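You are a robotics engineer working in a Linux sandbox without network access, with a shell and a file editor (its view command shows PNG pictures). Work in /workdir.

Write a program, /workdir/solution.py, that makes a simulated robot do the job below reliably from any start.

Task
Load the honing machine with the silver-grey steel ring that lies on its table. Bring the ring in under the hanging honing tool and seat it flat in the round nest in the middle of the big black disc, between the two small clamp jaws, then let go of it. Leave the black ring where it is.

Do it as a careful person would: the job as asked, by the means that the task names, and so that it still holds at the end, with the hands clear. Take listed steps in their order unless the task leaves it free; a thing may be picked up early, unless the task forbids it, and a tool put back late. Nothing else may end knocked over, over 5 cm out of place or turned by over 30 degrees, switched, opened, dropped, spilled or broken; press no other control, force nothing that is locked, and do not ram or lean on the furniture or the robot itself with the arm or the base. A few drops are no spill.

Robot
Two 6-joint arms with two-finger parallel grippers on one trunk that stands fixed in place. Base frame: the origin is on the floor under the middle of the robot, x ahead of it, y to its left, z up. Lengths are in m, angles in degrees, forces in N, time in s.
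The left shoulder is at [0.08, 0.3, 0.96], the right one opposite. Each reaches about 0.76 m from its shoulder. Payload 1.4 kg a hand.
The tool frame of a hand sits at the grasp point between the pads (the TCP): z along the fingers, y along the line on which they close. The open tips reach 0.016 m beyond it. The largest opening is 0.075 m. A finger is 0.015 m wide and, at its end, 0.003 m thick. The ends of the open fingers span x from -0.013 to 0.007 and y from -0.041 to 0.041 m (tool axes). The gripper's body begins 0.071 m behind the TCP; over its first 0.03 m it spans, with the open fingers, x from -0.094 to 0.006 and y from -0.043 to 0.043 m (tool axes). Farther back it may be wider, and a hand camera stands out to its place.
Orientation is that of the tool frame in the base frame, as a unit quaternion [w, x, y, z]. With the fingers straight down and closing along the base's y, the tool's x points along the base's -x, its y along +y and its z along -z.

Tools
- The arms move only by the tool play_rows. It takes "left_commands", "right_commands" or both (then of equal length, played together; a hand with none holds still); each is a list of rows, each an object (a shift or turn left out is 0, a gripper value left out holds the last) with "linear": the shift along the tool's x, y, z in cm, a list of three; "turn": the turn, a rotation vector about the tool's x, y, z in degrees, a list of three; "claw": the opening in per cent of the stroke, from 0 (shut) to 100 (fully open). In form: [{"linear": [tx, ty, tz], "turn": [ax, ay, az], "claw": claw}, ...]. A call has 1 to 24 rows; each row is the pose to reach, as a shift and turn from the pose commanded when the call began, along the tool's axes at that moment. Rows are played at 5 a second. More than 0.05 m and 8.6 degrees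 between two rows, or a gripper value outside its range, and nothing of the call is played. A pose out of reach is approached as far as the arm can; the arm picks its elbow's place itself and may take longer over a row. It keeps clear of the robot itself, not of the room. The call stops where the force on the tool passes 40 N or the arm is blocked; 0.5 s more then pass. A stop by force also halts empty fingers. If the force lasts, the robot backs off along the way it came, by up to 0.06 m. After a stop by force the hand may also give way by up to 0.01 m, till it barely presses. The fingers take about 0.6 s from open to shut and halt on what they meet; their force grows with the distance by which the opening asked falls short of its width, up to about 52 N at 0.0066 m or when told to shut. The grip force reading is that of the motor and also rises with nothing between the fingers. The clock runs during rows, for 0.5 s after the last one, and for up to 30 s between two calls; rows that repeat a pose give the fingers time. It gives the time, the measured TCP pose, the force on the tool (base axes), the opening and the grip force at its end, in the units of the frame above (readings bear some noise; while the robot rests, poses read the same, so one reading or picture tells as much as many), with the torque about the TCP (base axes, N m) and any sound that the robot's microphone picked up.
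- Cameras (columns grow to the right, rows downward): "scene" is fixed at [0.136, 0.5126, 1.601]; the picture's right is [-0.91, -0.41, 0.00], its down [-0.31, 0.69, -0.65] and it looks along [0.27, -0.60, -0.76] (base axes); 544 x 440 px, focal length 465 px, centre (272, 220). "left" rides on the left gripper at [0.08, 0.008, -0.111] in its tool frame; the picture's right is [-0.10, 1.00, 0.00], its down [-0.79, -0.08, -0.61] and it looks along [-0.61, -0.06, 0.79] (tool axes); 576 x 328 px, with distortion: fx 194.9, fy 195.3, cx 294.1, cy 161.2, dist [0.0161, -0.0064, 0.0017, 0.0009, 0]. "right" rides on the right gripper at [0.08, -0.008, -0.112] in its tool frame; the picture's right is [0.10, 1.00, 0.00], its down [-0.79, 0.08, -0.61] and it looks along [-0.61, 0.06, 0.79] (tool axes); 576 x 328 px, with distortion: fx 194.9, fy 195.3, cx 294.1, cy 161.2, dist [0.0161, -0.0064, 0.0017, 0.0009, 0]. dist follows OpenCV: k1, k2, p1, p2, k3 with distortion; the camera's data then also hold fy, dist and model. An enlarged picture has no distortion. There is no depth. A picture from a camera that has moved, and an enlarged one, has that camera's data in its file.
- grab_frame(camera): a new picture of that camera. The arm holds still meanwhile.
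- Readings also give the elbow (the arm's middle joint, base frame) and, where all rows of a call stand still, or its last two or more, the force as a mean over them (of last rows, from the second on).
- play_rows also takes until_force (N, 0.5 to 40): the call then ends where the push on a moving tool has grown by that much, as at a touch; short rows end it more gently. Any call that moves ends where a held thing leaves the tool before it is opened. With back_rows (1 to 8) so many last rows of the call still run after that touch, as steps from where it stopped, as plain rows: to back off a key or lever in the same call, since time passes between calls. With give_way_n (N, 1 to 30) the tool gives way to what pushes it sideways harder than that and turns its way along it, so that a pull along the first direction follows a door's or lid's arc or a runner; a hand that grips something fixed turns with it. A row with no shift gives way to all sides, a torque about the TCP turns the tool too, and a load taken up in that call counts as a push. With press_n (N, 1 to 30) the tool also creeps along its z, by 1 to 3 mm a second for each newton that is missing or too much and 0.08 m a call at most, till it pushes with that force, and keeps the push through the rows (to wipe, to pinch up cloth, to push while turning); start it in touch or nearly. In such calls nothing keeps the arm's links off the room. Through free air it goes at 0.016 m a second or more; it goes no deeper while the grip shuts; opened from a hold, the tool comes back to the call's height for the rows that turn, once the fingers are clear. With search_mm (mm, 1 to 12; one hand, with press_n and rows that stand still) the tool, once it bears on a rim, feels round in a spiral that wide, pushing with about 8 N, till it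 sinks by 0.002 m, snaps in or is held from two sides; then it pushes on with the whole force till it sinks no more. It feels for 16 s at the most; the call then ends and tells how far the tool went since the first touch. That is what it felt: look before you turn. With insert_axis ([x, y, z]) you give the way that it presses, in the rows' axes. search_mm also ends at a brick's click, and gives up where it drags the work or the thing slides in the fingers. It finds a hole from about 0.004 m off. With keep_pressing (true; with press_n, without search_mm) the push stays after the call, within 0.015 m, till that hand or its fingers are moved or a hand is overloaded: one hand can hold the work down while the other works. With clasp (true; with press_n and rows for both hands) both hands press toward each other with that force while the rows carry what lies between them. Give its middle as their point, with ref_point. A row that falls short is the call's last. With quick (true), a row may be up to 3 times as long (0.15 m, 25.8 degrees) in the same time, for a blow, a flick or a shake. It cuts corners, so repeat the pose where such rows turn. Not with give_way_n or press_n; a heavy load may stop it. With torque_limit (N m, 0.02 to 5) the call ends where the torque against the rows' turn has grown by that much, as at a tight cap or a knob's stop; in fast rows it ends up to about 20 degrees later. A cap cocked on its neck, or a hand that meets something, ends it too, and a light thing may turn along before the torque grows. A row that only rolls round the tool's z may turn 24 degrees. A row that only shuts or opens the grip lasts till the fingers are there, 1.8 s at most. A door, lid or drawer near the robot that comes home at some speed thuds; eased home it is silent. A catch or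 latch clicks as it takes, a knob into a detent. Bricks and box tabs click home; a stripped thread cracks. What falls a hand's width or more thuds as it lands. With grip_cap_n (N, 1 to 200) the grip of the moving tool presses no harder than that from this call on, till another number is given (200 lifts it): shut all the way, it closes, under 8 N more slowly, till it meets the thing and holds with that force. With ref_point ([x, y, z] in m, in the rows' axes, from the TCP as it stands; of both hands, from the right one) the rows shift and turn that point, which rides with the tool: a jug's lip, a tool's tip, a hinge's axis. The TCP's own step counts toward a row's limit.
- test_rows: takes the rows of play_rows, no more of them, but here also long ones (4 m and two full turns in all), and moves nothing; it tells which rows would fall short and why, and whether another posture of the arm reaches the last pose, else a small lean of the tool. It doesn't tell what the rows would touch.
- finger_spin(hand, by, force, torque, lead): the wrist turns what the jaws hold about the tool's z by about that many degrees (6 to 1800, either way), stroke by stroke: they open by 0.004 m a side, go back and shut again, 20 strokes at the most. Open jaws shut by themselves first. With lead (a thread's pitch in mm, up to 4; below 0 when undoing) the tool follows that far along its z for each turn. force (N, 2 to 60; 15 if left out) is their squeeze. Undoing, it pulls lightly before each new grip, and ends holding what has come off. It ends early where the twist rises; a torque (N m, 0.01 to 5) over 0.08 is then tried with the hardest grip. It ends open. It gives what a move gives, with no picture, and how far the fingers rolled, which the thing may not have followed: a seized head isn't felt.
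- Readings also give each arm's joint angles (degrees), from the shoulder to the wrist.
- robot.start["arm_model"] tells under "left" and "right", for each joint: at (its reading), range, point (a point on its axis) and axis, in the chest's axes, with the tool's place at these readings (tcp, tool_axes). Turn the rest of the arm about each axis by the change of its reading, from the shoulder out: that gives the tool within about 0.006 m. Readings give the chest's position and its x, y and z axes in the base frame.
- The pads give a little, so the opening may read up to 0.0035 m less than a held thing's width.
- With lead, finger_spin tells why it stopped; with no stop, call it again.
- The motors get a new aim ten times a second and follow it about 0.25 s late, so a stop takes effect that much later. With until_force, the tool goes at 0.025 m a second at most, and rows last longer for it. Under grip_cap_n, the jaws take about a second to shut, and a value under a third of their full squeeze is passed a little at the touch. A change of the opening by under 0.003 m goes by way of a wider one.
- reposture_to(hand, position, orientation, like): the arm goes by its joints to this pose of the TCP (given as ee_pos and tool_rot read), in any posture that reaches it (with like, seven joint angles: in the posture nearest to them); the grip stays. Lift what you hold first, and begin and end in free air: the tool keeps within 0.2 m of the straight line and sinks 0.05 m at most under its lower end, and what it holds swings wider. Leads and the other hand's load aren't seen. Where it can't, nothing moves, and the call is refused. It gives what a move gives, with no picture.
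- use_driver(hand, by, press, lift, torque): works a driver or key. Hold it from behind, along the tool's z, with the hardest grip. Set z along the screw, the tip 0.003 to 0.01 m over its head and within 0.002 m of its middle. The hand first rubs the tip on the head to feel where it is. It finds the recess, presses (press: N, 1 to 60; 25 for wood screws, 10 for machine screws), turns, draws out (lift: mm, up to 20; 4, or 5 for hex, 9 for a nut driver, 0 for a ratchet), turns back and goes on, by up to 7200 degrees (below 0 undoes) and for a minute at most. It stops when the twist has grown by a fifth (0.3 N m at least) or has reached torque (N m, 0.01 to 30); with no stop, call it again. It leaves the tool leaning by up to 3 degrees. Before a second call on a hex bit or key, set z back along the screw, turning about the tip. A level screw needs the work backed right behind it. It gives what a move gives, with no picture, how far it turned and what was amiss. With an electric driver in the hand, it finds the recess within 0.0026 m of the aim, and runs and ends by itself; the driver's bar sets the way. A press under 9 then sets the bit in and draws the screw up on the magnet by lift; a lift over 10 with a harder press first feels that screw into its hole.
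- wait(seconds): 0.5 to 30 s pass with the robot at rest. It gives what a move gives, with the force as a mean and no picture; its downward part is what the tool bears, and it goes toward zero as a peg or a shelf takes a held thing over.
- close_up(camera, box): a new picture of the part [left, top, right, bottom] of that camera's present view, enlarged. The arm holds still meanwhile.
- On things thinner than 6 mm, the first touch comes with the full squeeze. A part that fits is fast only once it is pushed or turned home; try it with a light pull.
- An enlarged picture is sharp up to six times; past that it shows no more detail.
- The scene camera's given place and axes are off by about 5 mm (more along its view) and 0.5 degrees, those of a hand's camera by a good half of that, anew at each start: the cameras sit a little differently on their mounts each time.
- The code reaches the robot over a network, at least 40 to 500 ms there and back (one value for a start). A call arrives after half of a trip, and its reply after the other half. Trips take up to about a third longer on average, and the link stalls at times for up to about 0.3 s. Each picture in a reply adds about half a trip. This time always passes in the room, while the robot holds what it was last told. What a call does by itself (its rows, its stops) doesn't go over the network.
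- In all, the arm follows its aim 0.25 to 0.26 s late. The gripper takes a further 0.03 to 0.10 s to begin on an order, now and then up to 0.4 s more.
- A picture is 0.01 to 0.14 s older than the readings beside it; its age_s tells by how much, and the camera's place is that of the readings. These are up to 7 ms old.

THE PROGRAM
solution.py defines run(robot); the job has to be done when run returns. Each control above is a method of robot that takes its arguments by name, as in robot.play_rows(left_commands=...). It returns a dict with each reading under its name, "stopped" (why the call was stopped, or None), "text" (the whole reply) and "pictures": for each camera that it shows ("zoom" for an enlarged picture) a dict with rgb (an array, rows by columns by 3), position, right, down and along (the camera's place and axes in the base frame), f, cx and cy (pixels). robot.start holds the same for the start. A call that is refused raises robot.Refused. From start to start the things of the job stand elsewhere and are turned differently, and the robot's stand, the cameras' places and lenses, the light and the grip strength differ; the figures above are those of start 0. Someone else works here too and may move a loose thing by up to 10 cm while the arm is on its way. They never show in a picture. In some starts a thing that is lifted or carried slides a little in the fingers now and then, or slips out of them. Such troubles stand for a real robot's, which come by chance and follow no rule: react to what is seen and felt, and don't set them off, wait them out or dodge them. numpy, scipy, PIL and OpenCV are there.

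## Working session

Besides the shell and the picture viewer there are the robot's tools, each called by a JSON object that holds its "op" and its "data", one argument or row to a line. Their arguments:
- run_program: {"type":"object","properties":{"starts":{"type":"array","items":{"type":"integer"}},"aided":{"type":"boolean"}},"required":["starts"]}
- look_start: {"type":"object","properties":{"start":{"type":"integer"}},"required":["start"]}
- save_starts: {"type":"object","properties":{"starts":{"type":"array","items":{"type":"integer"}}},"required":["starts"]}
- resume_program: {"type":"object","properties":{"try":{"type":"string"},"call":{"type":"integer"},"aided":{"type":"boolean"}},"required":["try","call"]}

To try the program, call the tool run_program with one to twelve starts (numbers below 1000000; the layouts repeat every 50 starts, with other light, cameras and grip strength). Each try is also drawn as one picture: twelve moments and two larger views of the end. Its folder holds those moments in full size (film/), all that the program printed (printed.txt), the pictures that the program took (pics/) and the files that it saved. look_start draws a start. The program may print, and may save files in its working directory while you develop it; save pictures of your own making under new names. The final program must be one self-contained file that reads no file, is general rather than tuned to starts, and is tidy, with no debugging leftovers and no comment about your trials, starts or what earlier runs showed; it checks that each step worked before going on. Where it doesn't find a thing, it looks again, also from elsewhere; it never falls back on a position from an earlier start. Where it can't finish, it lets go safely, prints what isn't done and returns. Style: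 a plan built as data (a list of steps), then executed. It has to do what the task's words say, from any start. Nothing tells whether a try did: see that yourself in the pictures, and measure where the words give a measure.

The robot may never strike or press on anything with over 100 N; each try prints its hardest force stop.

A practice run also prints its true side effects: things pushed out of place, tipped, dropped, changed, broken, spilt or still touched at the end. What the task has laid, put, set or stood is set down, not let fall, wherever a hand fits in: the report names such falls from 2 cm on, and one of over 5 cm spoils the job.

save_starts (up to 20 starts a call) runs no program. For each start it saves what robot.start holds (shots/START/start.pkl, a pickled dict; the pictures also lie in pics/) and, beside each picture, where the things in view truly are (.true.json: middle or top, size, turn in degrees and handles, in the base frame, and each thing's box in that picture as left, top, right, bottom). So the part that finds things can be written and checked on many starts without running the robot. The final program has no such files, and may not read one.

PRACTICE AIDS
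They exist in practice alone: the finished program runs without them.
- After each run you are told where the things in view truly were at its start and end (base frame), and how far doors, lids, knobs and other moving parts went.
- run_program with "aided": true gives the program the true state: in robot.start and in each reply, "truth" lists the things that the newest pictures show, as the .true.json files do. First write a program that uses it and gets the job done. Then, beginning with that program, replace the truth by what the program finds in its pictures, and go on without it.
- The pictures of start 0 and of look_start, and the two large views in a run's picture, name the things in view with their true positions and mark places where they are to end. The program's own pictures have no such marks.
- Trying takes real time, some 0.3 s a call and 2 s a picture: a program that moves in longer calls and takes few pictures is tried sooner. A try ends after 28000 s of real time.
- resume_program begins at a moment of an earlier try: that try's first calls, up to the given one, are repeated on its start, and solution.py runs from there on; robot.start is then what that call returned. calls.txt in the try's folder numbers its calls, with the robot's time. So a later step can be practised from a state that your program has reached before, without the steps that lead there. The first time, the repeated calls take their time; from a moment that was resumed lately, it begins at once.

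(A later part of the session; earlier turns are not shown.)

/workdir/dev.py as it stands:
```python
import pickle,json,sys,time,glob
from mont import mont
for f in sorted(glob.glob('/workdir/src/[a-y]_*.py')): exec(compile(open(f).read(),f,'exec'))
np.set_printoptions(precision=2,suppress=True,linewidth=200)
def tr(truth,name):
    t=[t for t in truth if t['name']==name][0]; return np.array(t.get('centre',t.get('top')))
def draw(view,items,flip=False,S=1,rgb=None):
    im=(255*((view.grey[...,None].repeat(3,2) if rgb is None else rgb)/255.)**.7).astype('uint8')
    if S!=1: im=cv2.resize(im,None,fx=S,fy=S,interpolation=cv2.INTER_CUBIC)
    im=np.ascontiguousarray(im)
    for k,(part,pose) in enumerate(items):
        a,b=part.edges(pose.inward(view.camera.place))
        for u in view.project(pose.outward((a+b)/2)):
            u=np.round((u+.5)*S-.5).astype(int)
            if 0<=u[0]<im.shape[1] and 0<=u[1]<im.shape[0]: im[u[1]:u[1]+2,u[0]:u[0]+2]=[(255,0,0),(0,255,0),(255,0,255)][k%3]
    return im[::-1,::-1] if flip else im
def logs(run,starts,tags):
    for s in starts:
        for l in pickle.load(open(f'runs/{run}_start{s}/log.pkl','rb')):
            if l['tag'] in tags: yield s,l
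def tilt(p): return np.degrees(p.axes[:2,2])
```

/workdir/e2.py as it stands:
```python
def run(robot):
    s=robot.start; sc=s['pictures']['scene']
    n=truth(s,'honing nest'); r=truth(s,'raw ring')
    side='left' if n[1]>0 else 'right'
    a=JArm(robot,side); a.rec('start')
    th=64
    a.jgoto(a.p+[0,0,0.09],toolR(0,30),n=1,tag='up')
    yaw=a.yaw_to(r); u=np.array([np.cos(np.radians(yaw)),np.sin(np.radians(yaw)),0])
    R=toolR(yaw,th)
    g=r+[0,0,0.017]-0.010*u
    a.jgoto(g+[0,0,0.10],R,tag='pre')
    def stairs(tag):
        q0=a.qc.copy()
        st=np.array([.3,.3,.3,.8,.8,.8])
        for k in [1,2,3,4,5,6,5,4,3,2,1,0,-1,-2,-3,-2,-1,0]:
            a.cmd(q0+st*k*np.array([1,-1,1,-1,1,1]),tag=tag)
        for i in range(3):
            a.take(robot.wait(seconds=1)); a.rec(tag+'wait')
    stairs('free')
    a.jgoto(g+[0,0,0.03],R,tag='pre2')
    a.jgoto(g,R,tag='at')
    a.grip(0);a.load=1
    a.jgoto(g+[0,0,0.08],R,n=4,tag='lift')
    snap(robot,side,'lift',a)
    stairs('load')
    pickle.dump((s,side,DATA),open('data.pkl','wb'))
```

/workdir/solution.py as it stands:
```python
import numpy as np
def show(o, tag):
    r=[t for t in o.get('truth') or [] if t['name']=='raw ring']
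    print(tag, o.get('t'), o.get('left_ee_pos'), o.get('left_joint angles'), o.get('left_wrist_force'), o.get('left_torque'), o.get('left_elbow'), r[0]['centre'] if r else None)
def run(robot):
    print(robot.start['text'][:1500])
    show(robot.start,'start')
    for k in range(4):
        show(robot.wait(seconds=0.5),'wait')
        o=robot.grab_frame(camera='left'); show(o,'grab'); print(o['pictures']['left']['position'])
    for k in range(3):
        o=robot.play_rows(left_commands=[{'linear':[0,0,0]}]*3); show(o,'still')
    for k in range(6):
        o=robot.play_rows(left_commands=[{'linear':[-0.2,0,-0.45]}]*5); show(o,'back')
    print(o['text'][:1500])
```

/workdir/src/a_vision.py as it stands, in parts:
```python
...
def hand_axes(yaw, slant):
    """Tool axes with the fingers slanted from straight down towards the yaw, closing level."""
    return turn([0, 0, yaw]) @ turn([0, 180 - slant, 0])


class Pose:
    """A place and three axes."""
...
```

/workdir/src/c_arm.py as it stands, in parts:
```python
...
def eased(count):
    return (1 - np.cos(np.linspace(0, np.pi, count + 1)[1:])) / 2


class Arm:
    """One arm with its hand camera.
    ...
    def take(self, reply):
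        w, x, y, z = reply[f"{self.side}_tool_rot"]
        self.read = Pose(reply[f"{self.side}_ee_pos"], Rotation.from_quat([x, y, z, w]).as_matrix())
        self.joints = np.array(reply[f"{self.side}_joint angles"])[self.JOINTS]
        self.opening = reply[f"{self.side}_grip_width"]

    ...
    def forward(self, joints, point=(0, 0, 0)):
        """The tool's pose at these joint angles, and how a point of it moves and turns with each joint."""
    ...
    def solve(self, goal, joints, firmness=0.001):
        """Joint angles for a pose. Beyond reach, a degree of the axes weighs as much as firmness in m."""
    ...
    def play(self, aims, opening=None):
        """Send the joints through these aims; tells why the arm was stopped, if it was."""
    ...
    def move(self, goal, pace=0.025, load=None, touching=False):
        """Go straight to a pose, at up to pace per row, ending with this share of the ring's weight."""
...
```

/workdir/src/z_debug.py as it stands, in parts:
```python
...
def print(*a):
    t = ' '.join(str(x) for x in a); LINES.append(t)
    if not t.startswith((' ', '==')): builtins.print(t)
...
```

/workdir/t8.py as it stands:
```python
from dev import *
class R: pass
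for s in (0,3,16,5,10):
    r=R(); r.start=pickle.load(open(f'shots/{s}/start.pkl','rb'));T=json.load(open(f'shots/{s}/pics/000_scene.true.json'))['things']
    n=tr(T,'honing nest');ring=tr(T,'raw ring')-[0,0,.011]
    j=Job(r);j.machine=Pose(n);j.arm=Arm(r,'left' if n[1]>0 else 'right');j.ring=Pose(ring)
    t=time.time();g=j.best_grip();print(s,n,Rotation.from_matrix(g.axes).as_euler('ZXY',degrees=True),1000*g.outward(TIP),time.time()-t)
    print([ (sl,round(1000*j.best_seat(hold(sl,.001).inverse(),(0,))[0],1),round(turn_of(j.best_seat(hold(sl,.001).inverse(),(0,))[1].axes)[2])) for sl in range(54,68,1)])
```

{"op": "resume_program", "data": {
  "try": "012_start6",
  "call": 21,
  "aided": true
}}

```text
start 6: the program ran to its end; ended at 52 s after 17 calls; force stops 0; side effects: raw ring is still touched; picture: runs/013_start6/film.png
truly, at the start (base frame, m): raw ring middle [0.52, -0.045, 0.871], turned -157.0 degrees; honing nest top [0.73, 0.02, 0.89], turned -90.0 degrees; master ring middle [0.526, 0.137, 0.871], turned -90.0 degrees; clamp jaw middle [0.73, 0.089, 0.909], slid to -0.0 (shut 0.0, open 0.022); clamp jaw middle [0.73, -0.049, 0.909], slid to -0.0 (shut 0.0, open 0.022)
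truly, at the end (base frame, m): raw ring middle [0.71, 0.029, 0.922], turned -140.0 degrees; honing nest top [0.73, 0.02, 0.89], turned -90.0 degrees; clamp jaw middle [0.73, 0.089, 0.909], slid to -0.0 (shut 0.0, open 0.022); clamp jaw middle [0.73, -0.049, 0.909], slid to -0.0 (shut 0.0, open 0.022); master ring middle [0.526, 0.137, 0.871], turned -90.0 degrees; honing mandrel middle [0.73, 0.02, 1.196], turned to 0.0 degrees (shut 0.0, open 360.0)
truly, parts that move: clamp jaw slides from 0 (shut) to 22 (open) mm: -0 at the start, -0 to -0 on the way, -0 at the end; honing mandrel turns from 0 (shut) to 360 (open) degrees: 0 at the start, 0 to 0 on the way, 0 at the end
.2, 103.2, 7.6] [5.5, -3.0, -3.2] [0.0, 0.06, 0.03] [0.3079, 0.1849, 1.0205] [0.728, 0.02, 0.909]
grab None None None None None None [0.728, 0.02, 0.909]
[0.5941 0.0575 0.8882]
still 40.1 [0.7266, 0.0267, 0.9126] [24.8, 76.1, 0.0, 20.0, 20.2, 103.2, 7.6] [4.7, -2.7, -5.0] [-0.02, 0.11, 0.04] [0.3079, 0.1849, 1.0205] [0.728, 0.02, 0.908]
still 41.4 [0.7266, 0.0267, 0.9125] [24.8, 76.1, 0.0, 20.0, 20.2, 103.1, 7.6] [5.4, -2.7, -4.6] [-0.02, 0.07, 0.06] [0.3079, 0.1849, 1.0205] [0.728, 0.02, 0.908]
still 42.6 [0.7265, 0.0268, 0.9125] [24.8, 76.1, 0.0, 20.0, 20.2, 103.1, 7.6] [5.4, -3.0, -3.9] [-0.01, 0.07, 0.04] [0.3079, 0.1849, 1.0205] [0.728, 0.02, 0.908]
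back 44.2 [0.7226, 0.0285, 0.9154] [24.9, 71.4, 0.0, 28.8, 16.2, 103.2, 7.6] [-9.1, 4.8, -6.8] [-0.09, -0.09, 0.01] [0.3023, 0.1855, 1.0433] [0.724, 0.023, 0.912]
back 45.8 [0.7194, 0.0296, 0.9151] [24.9, 69.2, 0.0, 33.2, 14.0, 103.2, 7.6] [-4.1, 2.3, -5.3] [-0.04, -0.03, 0.01] [0.2995, 0.1884, 1.0552] [0.723, 0.023, 0.911]
back 47.4 [0.7159, 0.0307, 0.9152] [24.9, 67.5, 0.0, 36.2, 13.1, 103.1, 7.6] [5.9, -3.8, -4.5] [-0.06, -0.02, 0.01] [0.3015, 0.1878, 1.0591] [0.72, 0.025, 0.911]
back 49.1 [0.7129, 0.0314, 0.9186] [25.0, 66.1, 0.0, 38.2, 12.6, 103.1, 7.6] [8.5, -4.1, -4.3] [-0.02, 0.04, -0.03] [0.2967, 0.1906, 1.0642] [0.718, 0.026, 0.915]
back 50.8 [0.7079, 0.0332, 0.922] [25.0, 63.9, 0.0, 41.4, 12.1, 103.1, 7.6] [9.1, -3.6, -4.1] [-0.01, 0.08, -0.01] [0.2937, 0.1906, 1.0783] [0.713, 0.028, 0.918]
back 52.4 [0.7042, 0.0344, 0.9253] [25.1, 62.3, 0.0, 43.6, 11.5, 103.1, 7.6] [8.3, -1.9, -4.0] [-0.02, 0.07, -0.01] [0.2898, 0.1936, 1.0835] [0.71, 0.029, 0.921]
t: 52.4
left_ee_pos: [0.7042, 0.0344, 0.9253]
left_tool_rot: [0.522, 0.07, 0.848, -0.051]
left_wrist_force: [8.3, -1.9, -4.0]
left_mean force: [10.03, -4.24, -4.17]
left_torque: [-0.02, 0.07, -0.01]
left_grip_width: 0.0592
left_gripper_force: 55.9
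left_joint angles: [25.1, 62.3, 0.0, 43.6, 11.5, 103.1, 7.6]
left_elbow: [0.2898, 0.1936, 1.0835]
right_ee_pos: [0.3975, -0.3019, 0.8831]
right_tool_rot: [0.002, 0.001, 1.0, -0.001]
right_wrist_force: [0.4, 0.4, -0.1]
right_mean force: [0.25, 0.29, -0.06]
right_torque: [-0.01, -0.01, -0.02]
right_grip_width: 0.0748
right_gripper_force: 0.1
right_joint angles: [-0.3, 26.8, 0.0, 93.5, 59.5, 90.1, -0.2]
right_elbow: [0.1984, -0.3009, 1.1953]
left joints allow a turn about the tool's z of: [120.0, -110.0]
chest position: [0.0003, 0.0, 0.96]
chest axes: [[1.0, 0.0, -0.0001], [0.0, 1.0, 0.0], [0.0001, 0.0, 1.0]]
```

```bash
cd /workdir && head -c 3000 runs/013_start6/printed.txt
```

```text
t: 33.7
left_ee_pos: [0.7243, 0.0273, 0.9108]
left_tool_rot: [0.524, 0.069, 0.848, -0.051]
left_wrist_force: [6.4, -2.3, -3.6]
left_mean force: [1.18, -1.31, -3.14]
left_torque: [0.04, 0.21, 0.07]
left_grip_width: 0.0593
left_gripper_force: 56.4
left_joint angles: [24.9, 76.2, 0.0, 19.5, 21.5, 103.1, 7.6]
left_elbow: [0.3079, 0.1849, 1.0205]
right_ee_pos: [0.3975, -0.302, 0.883]
right_tool_rot: [0.002, 0.001, 1.0, -0.001]
right_wrist_force: [0.6, 0.1, 0.2]
right_mean force: [0.09, -0.11, -0.13]
right_torque: [-0.04, 0.0, 0.02]
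right_grip_width: 0.0748
right_gripper_force: 0.1
right_joint angles: [-0.3, 26.8, 0.0, 93.6, 59.5, 90.1, -0.2]
right_elbow: [0.1984, -0.3009, 1.1953]
left joints allow a turn about the tool's z of: [10.0, -110.0]
chest position: [0.0003, 0.0, 0.96]
chest axes: [[1.0, 0.0, -0.0001], [0.0, 1.0, 0.0], [0.0001, 0.0, 1.0]]
start 33.7 [0.7243, 0.0273, 0.9108] [24.9, 76.2, 0.0, 19.5, 21.5, 103.1, 7.6] [6.4, -2.3, -3.6] [0.04, 0.21, 0.07] [0.3079, 0.1849, 1.0205] [0.734, 0.016, 0.936]
wait 34.8 [0.7272, 0.0259, 0.9151] [24.9, 76.2, 0.0, 19.6, 20.2, 103.1, 7.6] [6.7, -3.7, -2.7] [0.02, 0.21, 0.05] [0.3079, 0.1849, 1.0205] [0.729, 0.019, 0.911]
grab None None None None None None [0.729, 0.019, 0.911]
[0.5946 0.0568 0.8898]
wait 36.2 [0.7266, 0.0265, 0.9128] [24.9, 76.2, 0.0, 19.9, 20.2, 103.2, 7.6] [5.8, -3.2, -4.8] [0.02, 0.11, 0.01] [0.3079, 0.1849, 1.0205] [0.728, 0.02, 0.909]
grab None None None None None None [0.728, 0.02, 0.909]
[0.5942 0.0574 0.8883]
wait 37.5 [0.7266, 0.0265, 0.9128] [24.8, 76.2, 0.0, 19.9, 20.2, 103.2, 7.6] [6.1, -3.6, -3.9] [0.01, 0.06, 0.02] [0.3079, 0.1849, 1.0205] [0.728, 0.02, 0.909]
grab None None None None None None [0.728, 0.02, 0.909]
[0.5941 0.0575 0.8882]
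wait 38.8 [0.7266, 0.0266, 0.9127] [24.8, 76.2, 0.0, 20.0, 20.2, 103.2, 7.6] [5.5, -3.0, -3.2] [0.0, 0.06, 0.03] [0.3079, 0.1849, 1.0205] [0.728, 0.02, 0.909]
grab None None None None None None [0.728, 0.02, 0.909]
[0.5941 0.0575 0.8882]
still 40.1 [0.7266, 0.0267, 0.9126] [24.8, 76.1, 0.0, 20.0, 20.2, 103.2, 7.6] [4.7, -2.7, -5.0] [-0.02, 0.11, 0.04] [0.3079, 0.1849, 1.0205] [0.728, 0.02, 0.908]
still 41.4 [0.7266, 0.0267, 0.9125] [24.8, 76.1, 0.0, 20.0, 20.2, 103.1, 7.6] [5.4, -2.7, -4.6] [-0.02, 0.07, 0.06] [0.3079, 0.1849, 1.0205] [0.728, 0.02, 0.908]
still 42.6 [0.7265, 0.0268, 0.9125] [24.8, 76.1, 0.0, 20.0, 20.2, 103.1, 7.6] [5.4, -3.0, -3.9] [-0.01, 0.07, 0.04] [0.3079, 0.1849, 1.0205] [0.728, 0.02, 0.908]
back 44.2 [0.7226, 0.0285, 0.9154] [24.9, 71.4, 0.0, 28.8, 16.2, 103.2, 7.6] [-9.1, 4.8, -6.8] [-0.09, -0.09, 0.01] [0.3023, 0.1855, 1.0433] [0.724, 0.023, 0.912]
back 45.8 [0.7194, 0.0296, 0.9151] [24.9, 69.2, 0.0, 33.2, 14.0, 103.2, 7.6] [-4.1, 2.3, -5.3] [-0.04, -0.03, 0.01] [0.2995, 0.1884, 1.0552] [0.723, 0.023, 0.911]
back 47.4 [0.7159, 0.0307, 0.9152] [24.9, 67.5, 0.0, 36.2, 13.1, 103.1, 7.6] [5.9, -3.8, -4.5] [-0.06, -0.02, 0.01] [0.3015, 0.1878, 1.0591] [0.72, 0.025, 0.911]
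back 49.1 [0.7129, 0.0314, 0.9186] [25.0, 66.1, 0.0, 
```

```bash
cd /workdir && python3 - <<'EOF'
import pickle,numpy as np
s=pickle.load(open('shots/6/start.pkl','rb'))
m=s['arm_model']['left']
for k,v in m.items(): print(k,v)
for i in range(0,30,3):
    s=pickle.load(open(f'shots/{i}/start.pkl','rb')); print(i,s['left_ee_pos'],s['left_tool_rot'],s['left_joint angles'],s['right_ee_pos'],s['right_joint angles'])
EOF
cat src/a_vision.py src/b_things.py src/c_arm.py > solution.py; cat >> solution.py <<'EOF'
np.set_printoptions(precision=2, suppress=True, linewidth=200)
def run(robot):
    arm = Arm(robot, "left")
    def sweep():
        arm.move(Pose([0.33,0.3,1.08],hand_axes(0,20)),pace=0.035)
        arm.move(Pose([0.66,0.3,1.08],hand_axes(0,66)),pace=0.035)
        q0 = arm.solve(Pose([0.66,0.3,1.08],hand_axes(0,66)), arm.joints)
        for e in (50,40,30,25,22,20,18,22,30,40,60):
            q = q0 + (e-q0[2])*np.array([0,-0.5,1,-0.5,0,0])
            a = arm.aim
            n = int(abs(q-a).max()/3)+3
            t0 = robot.wait(seconds=0.5)['t']
            arm.play([a+s*(q-a) for s in eased(n)]+[q]*2)
            j1 = arm.joints; p1=arm.read
            o = robot.wait(seconds=1.0); arm.take(o)
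            print(e, 'extra t %.2f'%(o['t']-t0-1-0.2*(n+2)), 'aim-got', q-j1, 'later', q-arm.joints, 'fk-read', 1000*(arm.forward(arm.joints)[0].place-arm.read.place), 'aim-read', 1000*(arm.forward(q)[0].place-arm.read.place))
    sweep()
    P = Pose([0.6,0.3,1.1],hand_axes(0,60))
    x,y,z,w = Rotation.from_matrix(P.axes).as_quat()
    j = list(arm.joints); j.insert(2,0.0)
    o = robot.reposture_to(hand="left", position=P.place.tolist(), orientation=[w,x,y,z], like=[float(v) for v in j]); arm.take(o)
    print(o['text'][:300]); arm.aim = arm.solve(P, arm.joints); arm.trim=np.zeros(6); print('after reposture', arm.aim-arm.joints)
    sweep()
EOF
```

```text
at [0.25, 26.68, 0.0, 92.73, 61.43, 90.48, -0.26]
range [[-148.0, 173.0], [-88.0, 118.0], [0.0, 0.0], [2.0, 175.0], [-88.0, 88.0], [2.0, 178.0], [-118.0, 118.0]]
point [[0.06, 0.3, -0.0409], [0.08, 0.2999, 0.0], [0.08, 0.2999, 0.0], [0.1986, 0.2994, 0.2359], [0.4414, 0.2983, 0.1678], [0.4798, 0.2982, 0.0932], [0.4398, 0.2987, 0.0585]]
axis [[0.0, 0.0, -1.0], [0.0043, 1.0, 0.0], [0.0, 0.0, 0.0], [0.0043, 1.0, 0.0], [0.0043, 1.0, 0.0], [0.9999, -0.0043, -0.0148], [0.0148, -0.0085, 0.9999]]
slides [False, False, False, False, False, False, False]
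tcp [0.3939, 0.3002, -0.0718]
tool_axes [[-0.9999, 0.0089, 0.0149], [0.0091, 0.9999, 0.0084], [-0.0148, 0.0085, -0.9999]]
0 [0.3068, 0.3019, 0.8863] [0.003, -0.001, 1.0, 0.003] [-0.2, 7.7, 0.0, 118.1, 53.8, 90.4, -0.2] [0.3971, -0.3008, 0.8855] [-0.3, 26.7, 0.0, 93.3, 60.0, 89.7, -0.3]
3 [0.3982, 0.3003, 0.8858] [0.003, 0.005, 1.0, 0.005] [0.3, 26.6, 0.0, 93.2, 59.8, 90.6, -0.3] [0.3945, -0.3034, 0.8845] [-0.3, 26.8, 0.0, 93.3, 60.5, 90.5, -0.2]
6 [0.3939, 0.3002, 0.8884] [-0.008, 0.004, 1.0, 0.004] [0.2, 26.7, 0.0, 92.7, 61.4, 90.5, -0.3] [0.3974, -0.3018, 0.883] [-0.2, 26.8, 0.0, 93.6, 59.5, 90.1, -0.2]
9 [0.4007, 0.2982, 0.8881] [0.009, 0.004, 1.0, -0.003] [0.2, 26.4, 0.0, 92.8, 59.8, 89.7, -0.3] [0.3985, -0.2998, 0.8854] [0.3, 26.6, 0.0, 93.3, 59.6, 90.4, -0.3]
12 [0.3981, 0.3003, 0.886] [0.002, 0.001, 1.0, -0.003] [-0.2, 26.7, 0.0, 93.1, 60.0, 89.6, -0.3] [0.3986, -0.3008, 0.885] [-0.3, 26.7, 0.0, 93.2, 59.7, 89.6, -0.3]
15 [0.397, 0.2975, 0.8851] [0.001, 0.005, 1.0, -0.003] [0.2, 26.7, 0.0, 93.3, 59.9, 89.6, -0.2] [0.3971, -0.2997, 0.8842] [0.3, 26.7, 0.0, 93.4, 59.8, 90.4, -0.2]
18 [0.3986, 0.2971, 0.8845] [0.004, 0.005, 1.0, -0.004] [0.3, 26.7, 0.0, 93.3, 59.5, 89.6, -0.3] [0.3998, -0.3005, 0.8843] [0.2, 26.8, 0.0, 93.2, 59.4, 90.4, -0.3]
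21 [0.3981, 0.3007, 0.8859] [0.003, 0.004, 1.0, 0.003] [0.1, 26.6, 0.0, 93.2, 59.9, 90.3, -0.3] [0.3941, -0.3023, 0.8846] [-0.3, 26.8, 0.0, 93.4, 60.5, 90.3, -0.3]
24 [0.3969, 0.3006, 0.8853] [0.0, 0.0, 1.0, -0.004] [-0.3, 26.7, 0.0, 93.2, 60.1, 89.5, -0.3] [0.3973, -0.3011, 0.8847] [-0.3, 26.7, 0.0, 93.3, 59.9, 89.6, -0.3]
27 [0.3969, 0.3003, 0.8853] [0.001, 0.001, 1.0, -0.004] [-0.2, 26.7, 0.0, 93.3, 60.0, 89.6, -0.3] [0.3971, -0.303, 0.8846] [-0.3, 26.8, 0.0, 93.3, 59.9, 90.4, -0.3]
```

{"op": "run_program", "data": {
  "starts": [6,13],
  "aided": true
}}

```text
start 6: the program ran to its end; ended at 123 s after 71 calls; force stops 0; side effects: none; picture: runs/014_start6/film.png
truly, at the start (base frame, m): raw ring middle [0.52, -0.045, 0.871], turned -157.0 degrees; honing nest top [0.73, 0.02, 0.89], turned -90.0 degrees; master ring middle [0.526, 0.137, 0.871], turned -90.0 degrees; clamp jaw middle [0.73, 0.089, 0.909], slid to -0.0 (shut 0.0, open 0.022); clamp jaw middle [0.73, -0.049, 0.909], slid to -0.0 (shut 0.0, open 0.022)
truly, at the end (base frame, m): raw ring middle [0.52, -0.045, 0.871], turned -157.0 degrees; honing nest top [0.73, 0.02, 0.89], turned -90.0 degrees; clamp jaw middle [0.73, 0.089, 0.909], slid to -0.0 (shut 0.0, open 0.022); honing mandrel middle [0.73, 0.02, 1.196], turned to 0.0 degrees (shut 0.0, open 360.0); master ring middle [0.526, 0.137, 0.871], turned -90.0 degrees; clamp jaw middle [0.73, -0.049, 0.909], slid to -0.0 (shut 0.0, open 0.022)
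truly, parts that move: clamp jaw slides from 0 (shut) to 22 (open) mm: -0 at the start, -0 to -0 on the way, -0 at the end; honing mandrel turns from 0 (shut) to 360 (open) degrees: 0 at the start, 0 to 0 on the way, 0 at the end; honing quill slides from 0 (shut) to 287 (open) mm: 0 at the start, 0 to 0 on the way, 0 at the end
4] aim-read [-2.06  0.1  10.85]
40 extra t 1.30 aim-got [-0.09 -1.04  0.4  -0.27 -0.2   0.11] later [-0.09 -1.04  0.4  -0.27 -0.2   0.11] fk-read [ 0.07 -0.48  0.16] aim-read [-2.14 -0.1   9.3 ]
60 extra t 1.20 aim-got [-0.09 -0.84  0.1  -0.27 -0.2   0.11] later [-0.09 -0.84  0.1  -0.27 -0.2   0.11] fk-read [ 0.18 -0.04 -0.33] aim-read [-1.14  0.3   8.55]
t: 61.3
left_ee_pos: [0.6047, 0.3005, 1.1037]
left_tool_rot: [0.508, 0.001, 0.862, 0.002]
left_wrist_force: [7.3, 0.1, 3.7]
left_torque: [0.01, -0.1, -0.03]
left_grip_width: 0.0751
left_gripper_force: 0.2
left_joint angles: [0.0, 19.6, 0.0, 72.8, 26.7, 90.1, -0.1]
left_elbow: [0.169, 0.3005, 1.208]

after reposture [ 0.01 -0.55  0.77  0.67 -0.1   0.11]
50 extra t 1.20 aim-got [-0.09  0.86 -1.1   1.03 -0.2  -0.39] later [-0.09  0.86 -1.1   1.03 -0.2  -0.39] fk-read [ 0.03  0.36 -0.07] aim-read [ 1.01  1.1  -4.28]
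40 extra t 1.30 aim-got [-0.09  1.36 -1.9   1.33 -0.2  -0.39] later [-0.09  1.36 -1.9   1.33 -0.2  -0.39] fk-read [ 0.24  0.45 -0.49] aim-read [ 2.16  1.2  -5.3 ]
30 extra t 1.20 aim-got [-0.09  1.36 -1.7   1.03 -0.2  -0.39] later [-0.09  1.36 -1.7   1.03 -0.2  -0.39] fk-read [ 0.19 -0.17 -0.43] aim-read [ 2.14  0.6  -6.15]
25 extra t 1.20 aim-got [-0.09  0.56  0.    0.33 -0.2  -0.39] later [-0.09  0.56  0.    0.33 -0.2  -0.39] fk-read [ 0.47  0.13 -0.17] aim-read [ 1.17  0.9  -7.49]
22 extra t 1.20 aim-got [-0.09  0.86 -0.8   0.63 -0.2  -0.39] later [-0.09  0.86 -0.8   0.63 -0.2  -0.39] fk-read [ 0.25  0.03 -0.42] aim-read [ 1.19  0.8  -6.21]
20 extra t 1.20 aim-got [-0.09 -0.64  0.8  -0.57 -0.2  -0.39] later [-0.09 -0.64  0.8  -0.57 -0.2  -0.39] fk-read [ 0.37 -0.18 -0.47] aim-read [-0.02  0.6   2.73]
18 extra t 1.20 aim-got [-0.09  0.36 -1.2   0.53 -0.2  -0.39] later [-0.09  0.36 -1.2   0.53 -0.2  -0.39] fk-read [ 0.32 -0.28 -0.22] aim-read [0.14 0.5  2.69]
22 extra t 1.20 aim-got [-0.09  0.16 -1.4   0.93 -0.2  -0.39] later [-0.09  0.16 -1.4   0.93 -0.2  -0.39] fk-read [ 0.42  0.02 -0.49] aim-read [-1.01  0.8   4.79]
30 extra t 1.20 aim-got [-0.09 -0.24 -2.1   1.03 -0.2  -0.39] later [-0.09 -0.24 -2.    1.03 -0.2  -0.39] fk-read [ 0.07 -0.37  0.32] aim-read [-1.76  0.4  14.35]
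40 extra t 1.20 aim-got [-0.09 -0.54 -0.6   0.33 -0.2  -0.39] later [-0.09 -0.54 -0.6   0.33 -0.2  -0.39] fk-read [ 0.09 -0.16 -0.16] aim-read [-1.44  0.6   9.1 ]
60 extra t 1.20 aim-got [ 0.01 -1.04  0.6  -0.37 -0.2  -0.39] later [ 0.01 -1.04  0.6  -0.37 -0.2  -0.39] fk-read [0.11 0.46 0.15] aim-read [-2.24  0.1   7.55]

start 13: the program ran to its end; ended at 122 s after 71 calls; force stops 0; side effects: none; picture: runs/014_start13/film.png
truly, at the start (base frame, m): raw ring middle [0.515, -0.027, 0.871], turned 62.0 degrees; honing nest top [0.73, 0.02, 0.89], turned -90.0 degrees; master ring middle [0.533, 0.137, 0.871], turned -90.0 degrees; clamp jaw middle [0.73, 0.089, 0.909], slid to -0.0 (shut 0.0, open 0.022); clamp jaw middle [0.73, -0.049, 0.909], slid to -0.0 (shut 0.0, open 0.022)
truly, at the end (base frame, m): raw ring middle [0.515, -0.027, 0.871], turned 62.0 degrees; honing nest top [0.73, 0.02, 0.89], turned -90.0 degrees; clamp jaw middle [0.73, 0.089, 0.909], slid to -0.0 (shut 0.0, open 0.022); honing mandrel middle [0.73, 0.02, 1.196], turned to 0.0 degrees (shut 0.0, open 360.0); master ring middle [0.533, 0.137, 0.871], turned -90.0 degrees; clamp jaw middle [0.73, -0.049, 0.909], slid to -0.0 (shut 0.0, open 0.022)
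truly, parts that move: clamp jaw slides from 0 (shut) to 22 (open) mm: -0 at the start, -0 to -0 on the way, -0 at the end; honing mandrel turns from 0 (shut) to 360 (open) degrees: 0 at the start, 0 to 0 on the way, 0 at the end
aim-read [-1.95  0.39  4.46]
40 extra t 1.20 aim-got [-0.18 -0.82 -0.5  -0.29 -0.39  0.1 ] later [-0.18 -0.82 -0.5  -0.29 -0.39  0.1 ] fk-read [ 0.01 -0.44 -0.62] aim-read [-0.73  0.39 13.01]
60 extra t 1.20 aim-got [-0.08 -0.82  0.2  -0.49 -0.39  0.1 ] later [-0.08 -0.82  0.2  -0.49 -0.39  0.1 ] fk-read [-0.12 -0.28 -0.67] aim-read [-1.03 -0.6   7.94]
t: 60.4
left_ee_pos: [0.603, 0.2995, 1.1023]
left_tool_rot: [0.505, 0.002, 0.863, 0.001]
left_wrist_force: [-5.2, -0.2, -3.2]
left_torque: [-0.05, -0.15, -0.04]
left_grip_width: 0.0752
left_gripper_force: 0.1
left_joint angles: [0.1, 19.4, 0.0, 73.1, 26.9, 90.1, -0.2]
left_elbow: [0.1673, 0.3017, 1.
after reposture [-0.08 -0.28  0.38  0.49 -0.09  0.21]
50 extra t 1.20 aim-got [-0.18  0.98 -1.1   0.81 -0.29 -0.2 ] later [-0.18  0.98 -1.    0.81 -0.29 -0.2 ] fk-read [-0.25 -0.31  0.74] aim-read [ 1.42  0.99 -4.78]
40 extra t 1.20 aim-got [-0.08  1.38 -2.2   1.41 -0.29 -0.2 ] later [-0.08  1.38 -2.1   1.41 -0.29 -0.2 ] fk-read [-0.08  0.56  0.82] aim-read [ 1.87  0.79 -2.99]
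30 extra t 1.20 aim-got [-0.18  0.88 -0.7   0.61 -0.29 -0.2 ] later [-0.18  0.78 -0.7   0.61 -0.29 -0.2 ] fk-read [ 0.02 -0.18 -0.06] aim-read [ 0.95  1.19 -5.54]
25 extra t 1.10 aim-got [-0.18  0.88 -0.8   0.61 -0.29 -0.2 ] later [-0.18  0.88 -0.8   0.61 -0.29 -0.2 ] fk-read [-0.14 -0.39  0.26] aim-read [ 0.97  0.99 -5.67]
22 extra t 1.30 aim-got [-0.08  1.08 -1.7   0.91 -0.29 -0.2 ] later [-0.08  1.08 -1.7   0.91 -0.29 -0.2 ] fk-read [-0.26  0.74  0.31] aim-read [ 0.8   0.99 -2.29]
20 extra t 1.20 aim-got [-0.08  2.08 -3.7   1.91 -0.29 -0.2 ] later [-0.08  2.08 -3.7   1.91 -0.29 -0.2 ] fk-read [-0.26  0.74  0.51] aim-read [ 1.39  0.99 -1.95]
18 extra t 1.20 aim-got [-0.08  1.78 -3.    1.61 -0.29 -0.2 ] later [-0.08  1.78 -3.1   1.61 -0.29 -0.2 ] fk-read [ 0.02  0.24 -0.32] aim-read [ 1.25  0.49 -2.99]
22 extra t 1.70 aim-got [-0.18  0.38 -0.5   0.61 -0.29 -0.2 ] later [-0.08  0.28 -1.2   0.61 -0.29 -0.2 ] fk-read [ 0.22  0.74 -0.05] aim-read [-0.2   0.99  3.51]
30 extra t 1.20 aim-got [-0.08 -0.02 -1.3   0.81 -0.29 -0.2 ] later [-0.08 -0.02 -1.3   0.81 -0.29 -0.2 ] fk-read [ 0.01  0.45 -0.21] aim-read [-1.25  0.69  6.86]
40 extra t 1.20 aim-got [-0.18 -0.82  0.3  -0.29 -0.39 -0.2 ] later [-0.18 -0.92  0.3  -0.29 -0.29 -0.2 ] fk-read [ 0.15 -0.46 -0.12] aim-read [-1.63  0.89  8.51]
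60 extra t 1.20 aim-got [-0.08 -0.82  0.4  -0.39 -0.29 -0.1 ] later [-0.08 -0.82  0.4  -0.39 -0.29 -0.1 ] fk-read [0.07 0.38 0.64] aim-read [-1.43  0.5   7.34]
```

```bash
cd /workdir && cat runs/014_start6/printed.txt runs/014_start13/printed.txt | grep -v "^left\|^right\|^t:"| sed 's/  */ /g'
```

```text
50 extra t 1.20 aim-got [-0.09 0.96 -1. 0.73 -0.2 0.11] later [-0.09 0.86 -1. 0.73 -0.2 0.11] fk-read [ 0.44 -0.35 -0.75] aim-read [ 2.01 -0. -4.68]
40 extra t 1.30 aim-got [-0.09 0.96 -0.9 0.63 -0.2 0.11] later [-0.09 0.96 -0.9 0.63 -0.2 0.11] fk-read [0.26 0.33 0.3 ] aim-read [ 1.96 0.7 -5.4 ]
30 extra t 1.20 aim-got [ 0.01 1.36 -1.7 0.93 -0.2 0.11] later [ 0.01 1.36 -1.7 0.93 -0.2 0.11] fk-read [0.45 0.74 0.61] aim-read [ 2.64 -0. -4.75]
25 extra t 1.30 aim-got [ 0.01 1.26 -1.6 0.93 -0.2 0.11] later [ 0.01 1.26 -1.6 0.93 -0.2 0.11] fk-read [ 0.24 0.64 -0.16] aim-read [ 1.87 -0.1 -5.39]
22 extra t 1.20 aim-got [-0.09 0.76 -0.4 0.23 -0.2 0.11] later [-0.09 0.76 -0.4 0.23 -0.2 0.11] fk-read [ 0.05 -0.19 0.41] aim-read [ 1.59 0.2 -5.81]
20 extra t 1.20 aim-got [ 0.01 0.66 -0.4 0.23 -0.2 0.11] later [ 0.01 0.66 -0.5 0.23 -0.2 0.01] fk-read [ 0.52 0.36 -0.85] aim-read [ 1.78 -0.3 -5.27]
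18 extra t 1.20 aim-got [-0.09 0.66 -0.5 0.73 -0.2 0.01] later [-0.09 0.66 -0.5 0.73 -0.2 0.01] fk-read [ 0.29 -0.27 -0.2 ] aim-read [ 0.34 0.2 -6.41]
22 extra t 1.20 aim-got [ 0.01 -0.04 -1.1 0.43 -0.2 0.01] later [ 0.01 -0.04 -1.1 0.43 -0.2 0.01] fk-read [ 0.5 0.46 -0.73] aim-read [-0.31 -0.2 6.29]
30 extra t 1.30 aim-got [-0.09 -0.44 -1.2 0.73 -0.2 0.01] later [-0.09 -0.44 -1.1 0.73 -0.2 0.01] fk-read [ 0.14 -0.37 0.34] aim-read [-2.06 0.1 10.85]
40 extra t 1.30 aim-got [-0.09 -1.04 0.4 -0.27 -0.2 0.11] later [-0.09 -1.04 0.4 -0.27 -0.2 0.11] fk-read [ 0.07 -0.48 0.16] aim-read [-2.14 -0.1 9.3 ]
60 extra t 1.20 aim-got [-0.09 -0.84 0.1 -0.27 -0.2 0.11] later [-0.09 -0.84 0.1 -0.27 -0.2 0.11] fk-read [ 0.18 -0.04 -0.33] aim-read [-1.14 0.3 8.55]

after reposture [ 0.01 -0.55 0.77 0.67 -0.1 0.11]
50 extra t 1.20 aim-got [-0.09 0.86 -1.1 1.03 -0.2 -0.39] later [-0.09 0.86 -1.1 1.03 -0.2 -0.39] fk-read [ 0.03 0.36 -0.07] aim-read [ 1.01 1.1 -4.28]
40 extra t 1.30 aim-got [-0.09 1.36 -1.9 1.33 -0.2 -0.39] later [-0.09 1.36 -1.9 1.33 -0.2 -0.39] fk-read [ 0.24 0.45 -0.49] aim-read [ 2.16 1.2 -5.3 ]
30 extra t 1.20 aim-got [-0.09 1.36 -1.7 1.03 -0.2 -0.39] later [-0.09 1.36 -1.7 1.03 -0.2 -0.39] fk-read [ 0.19 -0.17 -0.43] aim-read [ 2.14 0.6 -6.15]
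25 extra t 1.20 aim-got [-0.09 0.56 0. 0.33 -0.2 -0.39] later [-0.09 0.56 0. 0.33 -0.2 -0.39] fk-read [ 0.47 0.13 -0.17] aim-read [ 1.17 0.9 -7.49]
22 extra t 1.20 aim-got [-0.09 0.86 -0.8 0.63 -0.2 -0.39] later [-0.09 0.86 -0.8 0.63 -0.2 -0.39] fk-read [ 0.25 0.03 -0.42] aim-read [ 1.19 0.8 -6.21]
20 extra t 1.20 aim-got [-0.09 -0.64 0.8 -0.57 -0.2 -0.39] later [-0.09 -0.64 0.8 -0.57 -0.2 -0.39] fk-read [ 0.37 -0.18 -0.47] aim-read [-0.02 0.6 2.73]
18 extra t 1.20 aim-got [-0.09 0.36 -1.2 0.53 -0.2 -0.39] later [-0.09 0.36 -1.2 0.53 -0.2 -0.39] fk-read [ 0.32 -0.28 -0.22] aim-read [0.14 0.5 2.69]
22 extra t 1.20 aim-got [-0.09 0.16 -1.4 0.93 -0.2 -0.39] later [-0.09 0.16 -1.4 0.93 -0.2 -0.39] fk-read [ 0.42 0.02 -0.49] aim-read [-1.01 0.8 4.79]
30 extra t 1.20 aim-got [-0.09 -0.24 -2.1 1.03 -0.2 -0.39] later [-0.09 -0.24 -2. 1.03 -0.2 -0.39] fk-read [ 0.07 -0.37 0.32] aim-read [-1.76 0.4 14.35]
40 extra t 1.20 aim-got [-0.09 -0.54 -0.6 0.33 -0.2 -0.39] later [-0.09 -0.54 -0.6 0.33 -0.2 -0.39] fk-read [ 0.09 -0.16 -0.16] aim-read [-1.44 0.6 9.1 ]
60 extra t 1.20 aim-got [ 0.01 -1.04 0.6 -0.37 -0.2 -0.39] later [ 0.01 -1.04 0.6 -0.37 -0.2 -0.39] fk-read [0.11 0.46 0.15] aim-read [-2.24 0.1 7.55]
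50 extra t 1.20 aim-got [-0.18 1.18 -1.9 1.51 -0.49 0.1 ] later [-0.18 1.18 -1.8 1.51 -0.49 0.1 ] fk-read [0.04 0.7 0.31] aim-read [ 1.52 1.19 -3.58]
40 extra t 1.20 aim-got [-0.28 1.18 -1.6 1.21 -0.49 0.1 ] later [-0.28 1.18 -1.5 1.21 -0.49 0.1 ] fk-read [-0.13 -0.25 0.98] aim-read [ 1.27 1.39 -4.59]
30 extra t 1.20 aim-got [-0.18 1.18 -1.3 1.11 -0.49 0.1 ] later [-0.18 1.08 -1.3 1.11 -0.49 0.1 ] fk-read [ 0.12 0.43 -0.03] aim-read [ 0.95 0.99 -6.04]
25 extra t 1.20 aim-got [-0.18 -1.02 2.4 -1.69 -0.49 0.1 ] later [-0.18 -1.02 2.4 -1.69 -0.39 0.1 ] fk-read [ 0.04 -0.27 0.66] aim-read [0.77 0.59 0.03]
22 extra t 1.20 aim-got [-0.18 -0.82 1.9 -1.49 -0.49 0.1 ] later [-0.18 -0.82 1.9 -1.49 -0.49 0.1 ] fk-read [-0.09 0.02 0.34] aim-read [1. 0.59 0.61]
20 extra t 1.10 aim-got [-0.18 0.28 -0.8 0.11 -0.39 0.1 ] later [-0.18 0.28 -0.8 0.11 -0.39 0.1 ] fk-read [ 0.07 -0.37 -0.97] aim-read [0.69 0.49 1.35]
18 extra t 1.30 aim-got [-0.18 1.28 -2.8 1.11 -0.39 0.1 ] later [-0.18 1.28 -2.8 1.11 -0.39 0.1 ] fk-read [ 0.07 -0.47 -0.87] aim-read [1.15 0.39 1.51]
22 extra t 1.20 aim-got [-0.18 -0.32 0.5 -0.49 -0.49 0.1 ] later [-0.18 -0.32 0.5 -0.49 -0.49 0.1 ] fk-read [-0.05 0.22 0.1 ] aim-read [0.2 0.79 1.61]
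30 extra t 1.20 aim-got [-0.18 -0.22 -0.6 0.61 -0.39 0.1 ] later [-0.18 -0.22 -0.5 0.61 -0.39 0.1 ] fk-read [-0.21 -0.47 0.5 ] aim-read [-1.95 0.39 4.46]
40 extra t 1.20 aim-got [-0.18 -0.82 -0.5 -0.29 -0.39 0.1 ] later [-0.18 -0.82 -0.5 -0.29 -0.39 0.1 ] fk-read [ 0.01 -0.44 -0.62] aim-read [-0.73 0.39 13.01]
60 extra t 1.20 aim-got [-0.08 -0.82 0.2 -0.49 -0.39 0.1 ] later [-0.08 -0.82 0.2 -0.49 -0.39 0.1 ] fk-read [-0.12 -0.28 -0.67] aim-read [-1.03 -0.6 7.94]
after reposture [-0.08 -0.28 0.38 0.49 -0.09 0.21]
50 extra t 1.20 aim-got [-0.18 0.98 -1.1 0.81 -0.29 -0.2 ] later [-0.18 0.98 -1. 0.81 -0.29 -0.2 ] fk-read [-0.25 -0.31 0.74] aim-read [ 1.42 0.99 -4.78]
40 extra t 1.20 aim-got [-0.08 1.38 -2.2 1.41 -0.29 -0.2 ] later [-0.08 1.38 -2.1 1.41 -0.29 -0.2 ] fk-read [-0.08 0.56 0.82] aim-read [ 1.87 0.79 -2.99]
30 extra t 1.20 aim-got [-0.18 0.88 -0.7 0.61 -0.29 -0.2 ] later [-0.18 0.78 -0.7 0.61 -0.29 -0.2 ] fk-read [ 0.02 -0.18 -0.06] aim-read [ 0.95 1.19 -5.54]
25 extra t 1.10 aim-got [-0.18 0.88 -0.8 0.61 -0.29 -0.2 ] later [-0.18 0.88 -0.8 0.61 -0.29 -0.2 ] fk-read [-0.14 -0.39 0.26] aim-read [ 0.97 0.99 -5.67]
22 extra t 1.30 aim-got [-0.08 1.08 -1.7 0.91 -0.29 -0.2 ] later [-0.08 1.08 -1.7 0.91 -0.29 -0.2 ] fk-read [-0.26 0.74 0.31] aim-read [ 0.8 0.99 -2.29]
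20 extra t 1.20 aim-got [-0.08 2.08 -3.7 1.91 -0.29 -0.2 ] later [-0.08 2.08 -3.7 1.91 -0.29 -0.2 ] fk-read [-0.26 0.74 0.51] aim-read [ 1.39 0.99 -1.95]
18 extra t 1.20 aim-got [-0.08 1.78 -3. 1.61 -0.29 -0.2 ] later [-0.08 1.78 -3.1 1.61 -0.29 -0.2 ] fk-read [ 0.02 0.24 -0.32] aim-read [ 1.25 0.49 -2.99]
22 extra t 1.70 aim-got [-0.18 0.38 -0.5 0.61 -0.29 -0.2 ] later [-0.08 0.28 -1.2 0.61 -0.29 -0.2 ] fk-read [ 0.22 0.74 -0.05] aim-read [-0.2 0.99 3.51]
30 extra t 1.20 aim-got [-0.08 -0.02 -1.3 0.81 -0.29 -0.2 ] later [-0.08 -0.02 -1.3 0.81 -0.29 -0.2 ] fk-read [ 0.01 0.45 -0.21] aim-read [-1.25 0.69 6.86]
40 extra t 1.20 aim-got [-0.18 -0.82 0.3 -0.29 -0.39 -0.2 ] later [-0.18 -0.92 0.3 -0.29 -0.29 -0.2 ] fk-read [ 0.15 -0.46 -0.12] aim-read [-1.63 0.89 8.51]
60 extra t 1.20 aim-got [-0.08 -0.82 0.4 -0.39 -0.29 -0.1 ] later [-0.08 -0.82 0.4 -0.39 -0.29 -0.1 ] fk-read [0.07 0.38 0.64] aim-read [-1.43 0.5 7.34]
```

```bash
cd /workdir && for s in 11 15; do echo start $s; grep -v "      fit\|      bright" runs/012_start$s/debug.txt | sed 's/  */ /g' | sed -n '/== centre/,/== check the seat/p' | cut -c1-250 | head -24; done; grep -n -i "camera" e1.py e2.py e3.py t8.py parts.py | head -20
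```

```text
start 11
== centre the ring over the nest t 45.0 call 26
 SEEN ring [ 0.4 -0.7 20.7] tilt [ 0.3 -0.9] tip [-1.2 -0.6 10.2] [-0. 66.6 -0.1] TRUE ring [ 0. -1. 21.] tilt 1
== lower the ring into the nest t 45.0 call 27
 #28 t48.2 miss [3. 0. 2.9] hand [-11. 2.5 24.2] [-22.2 65. 0.6] ask [0. 1.8 0. 0. 0. 0. ] got [ 0. 3.2 -2.8 0.7 0. 0. ] lag [-0.1 -0.4 2.4 -0.7 -0.1 -0.2] elb 21.8 w 59.3 L1.0 TRUE ring [ 2. -1. 1.] tilt 2
 SEEN ring [ 2. -1.5 1.7] tilt [ 1.8 -1.8] tip [-1.9 -0.7 10.9] [-0. 67.3 -0.4] TRUE ring [ 2. -1. 1.] tilt 2
 #30 t50.5 miss [-1.4 0.5 -1.3] hand [-12.2 3.8 22.7] [-22.2 64.8 0.3] ask [0. 0. 0. 0. 0. 0.] got [ 0. -1.5 3.3 -1.6 -0.1 0.2] lag [-0.1 1.8 -3.5 1.4 0.1 -0.4] elb 25.1 w 59.3 L0.0 TRUE ring [ 1. -1. 1.] tilt 2
 SEEN ring [ 0.9 -1.1 1.4] tilt [ 2. -1.5] tip [-1.8 -0.5 10.7] [-0. 67.4 -0.4] TRUE ring [ 1. -1. 1.] tilt 2
== let go t 50.5 call 31
 #33 t55.5 miss [ 0.5 0.6 -9. ] hand [-47.1 17.5 48.4] [-22.1 65.1 0.2] ask [-0. -9. 9. -9. 0. 0.] got [ 0. -9. 9. -9. 0.1 0.2] lag [-0.2 -0.9 -0.1 0. 0. -0.3] elb 56.0 w 68.0 L0.0 TRUE ring [ 1. -1. 0.] tilt 0
== check the seat t 55.5 call 33
start 15
== centre the ring over the nest t 35.6 call 19
 SEEN ring [ 3.7 -1.4 16.4] tilt [-1.1 -0.7] tip [ 0.7 0.2 17. ] [-0. 65.1 0.4] TRUE ring [ 4. -1. 16.] tilt 1
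 #21 t38.5 miss [ 0.1 0.1 -0.5] hand [-10.4 -3.1 46.5] [18. 65.7 1.1] ask [ 0. -0.5 0. 1. -0.8 0. ] got [ 0. 0. -1. 1.7 -1. 0. ] lag [-0.1 -0.9 0.8 -0.1 -0.2 -0. ] elb 35.8 w 59.3 L1.0 TRUE ring [ 1. 0. 17.] tilt 1
 SEEN ring [ 1. 0.1 17.2] tilt [-0.2 -0.7] tip [ 0.9 0.1 16.9] [-0. 65.2 0.4] TRUE ring [ 1. 0. 17.] tilt 1
== lower the ring into the nest t 38.5 call 22
 #23 t41.8 miss [-0.1 -0.4 1.5] hand [-10.5 -4. 28. ] [17.9 64.2 0.9] ask [0. 1.6 0. 0. 0. 0. ] got [ 0. 1.3 0.3 -0.4 0. 0. ] lag [-0.1 0.9 0. 0.2 -0.1 0. ] elb 36.1 w 59.3 L1.0 TRUE ring [0. 0. 0.] tilt 1
 SEEN ring [-0.7 -0.6 0. ] tilt [2.3 0. ] tip [ 1.1 -0.2 17.2] [-0. 66.5 0.3] TRUE ring [0. 0. 0.] tilt 1
 #25 t44.4 miss [-0.3 -0.2 -2.3] hand [-10.2 -4.1 27.5] [17.9 64.2 1. ] ask [0. 0. 0. 0. 0. 0.] got [ 0. 0.2 0.1 -0.1 0. -0.1] lag [-0.1 -0. 0.1 -0. -0. 0.1] elb 36.2 w 59.3 L0.0 TRUE ring [1. 0. 0.] tilt 1
 SEEN ring [-0.1 -0.5 0.1] tilt [1.9 0. ] tip [ 1.1 0.5 16.9] [-0. 66.2 0.5] TRUE ring [1. 0. 0.] tilt 1
== let go t 44.4 call 26
 #28 t50.5 miss [-1.3 -1.9 -7.9] hand [-49. -17.2 51. ] [17.9 63.8 0.8] ask [ 0.4 -9. 9. -7.4 0.4 0.2] got [ 0.3 -9. 9. -7.9 0.4 0.1] lag [ 0.1 -1. 0.2 -0.3 0.2 0.4] elb 60.4 w 68.5 L0.0 TRUE ring [1. 0. 0.] tilt 0
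== check the seat t 50.5 call 28
```

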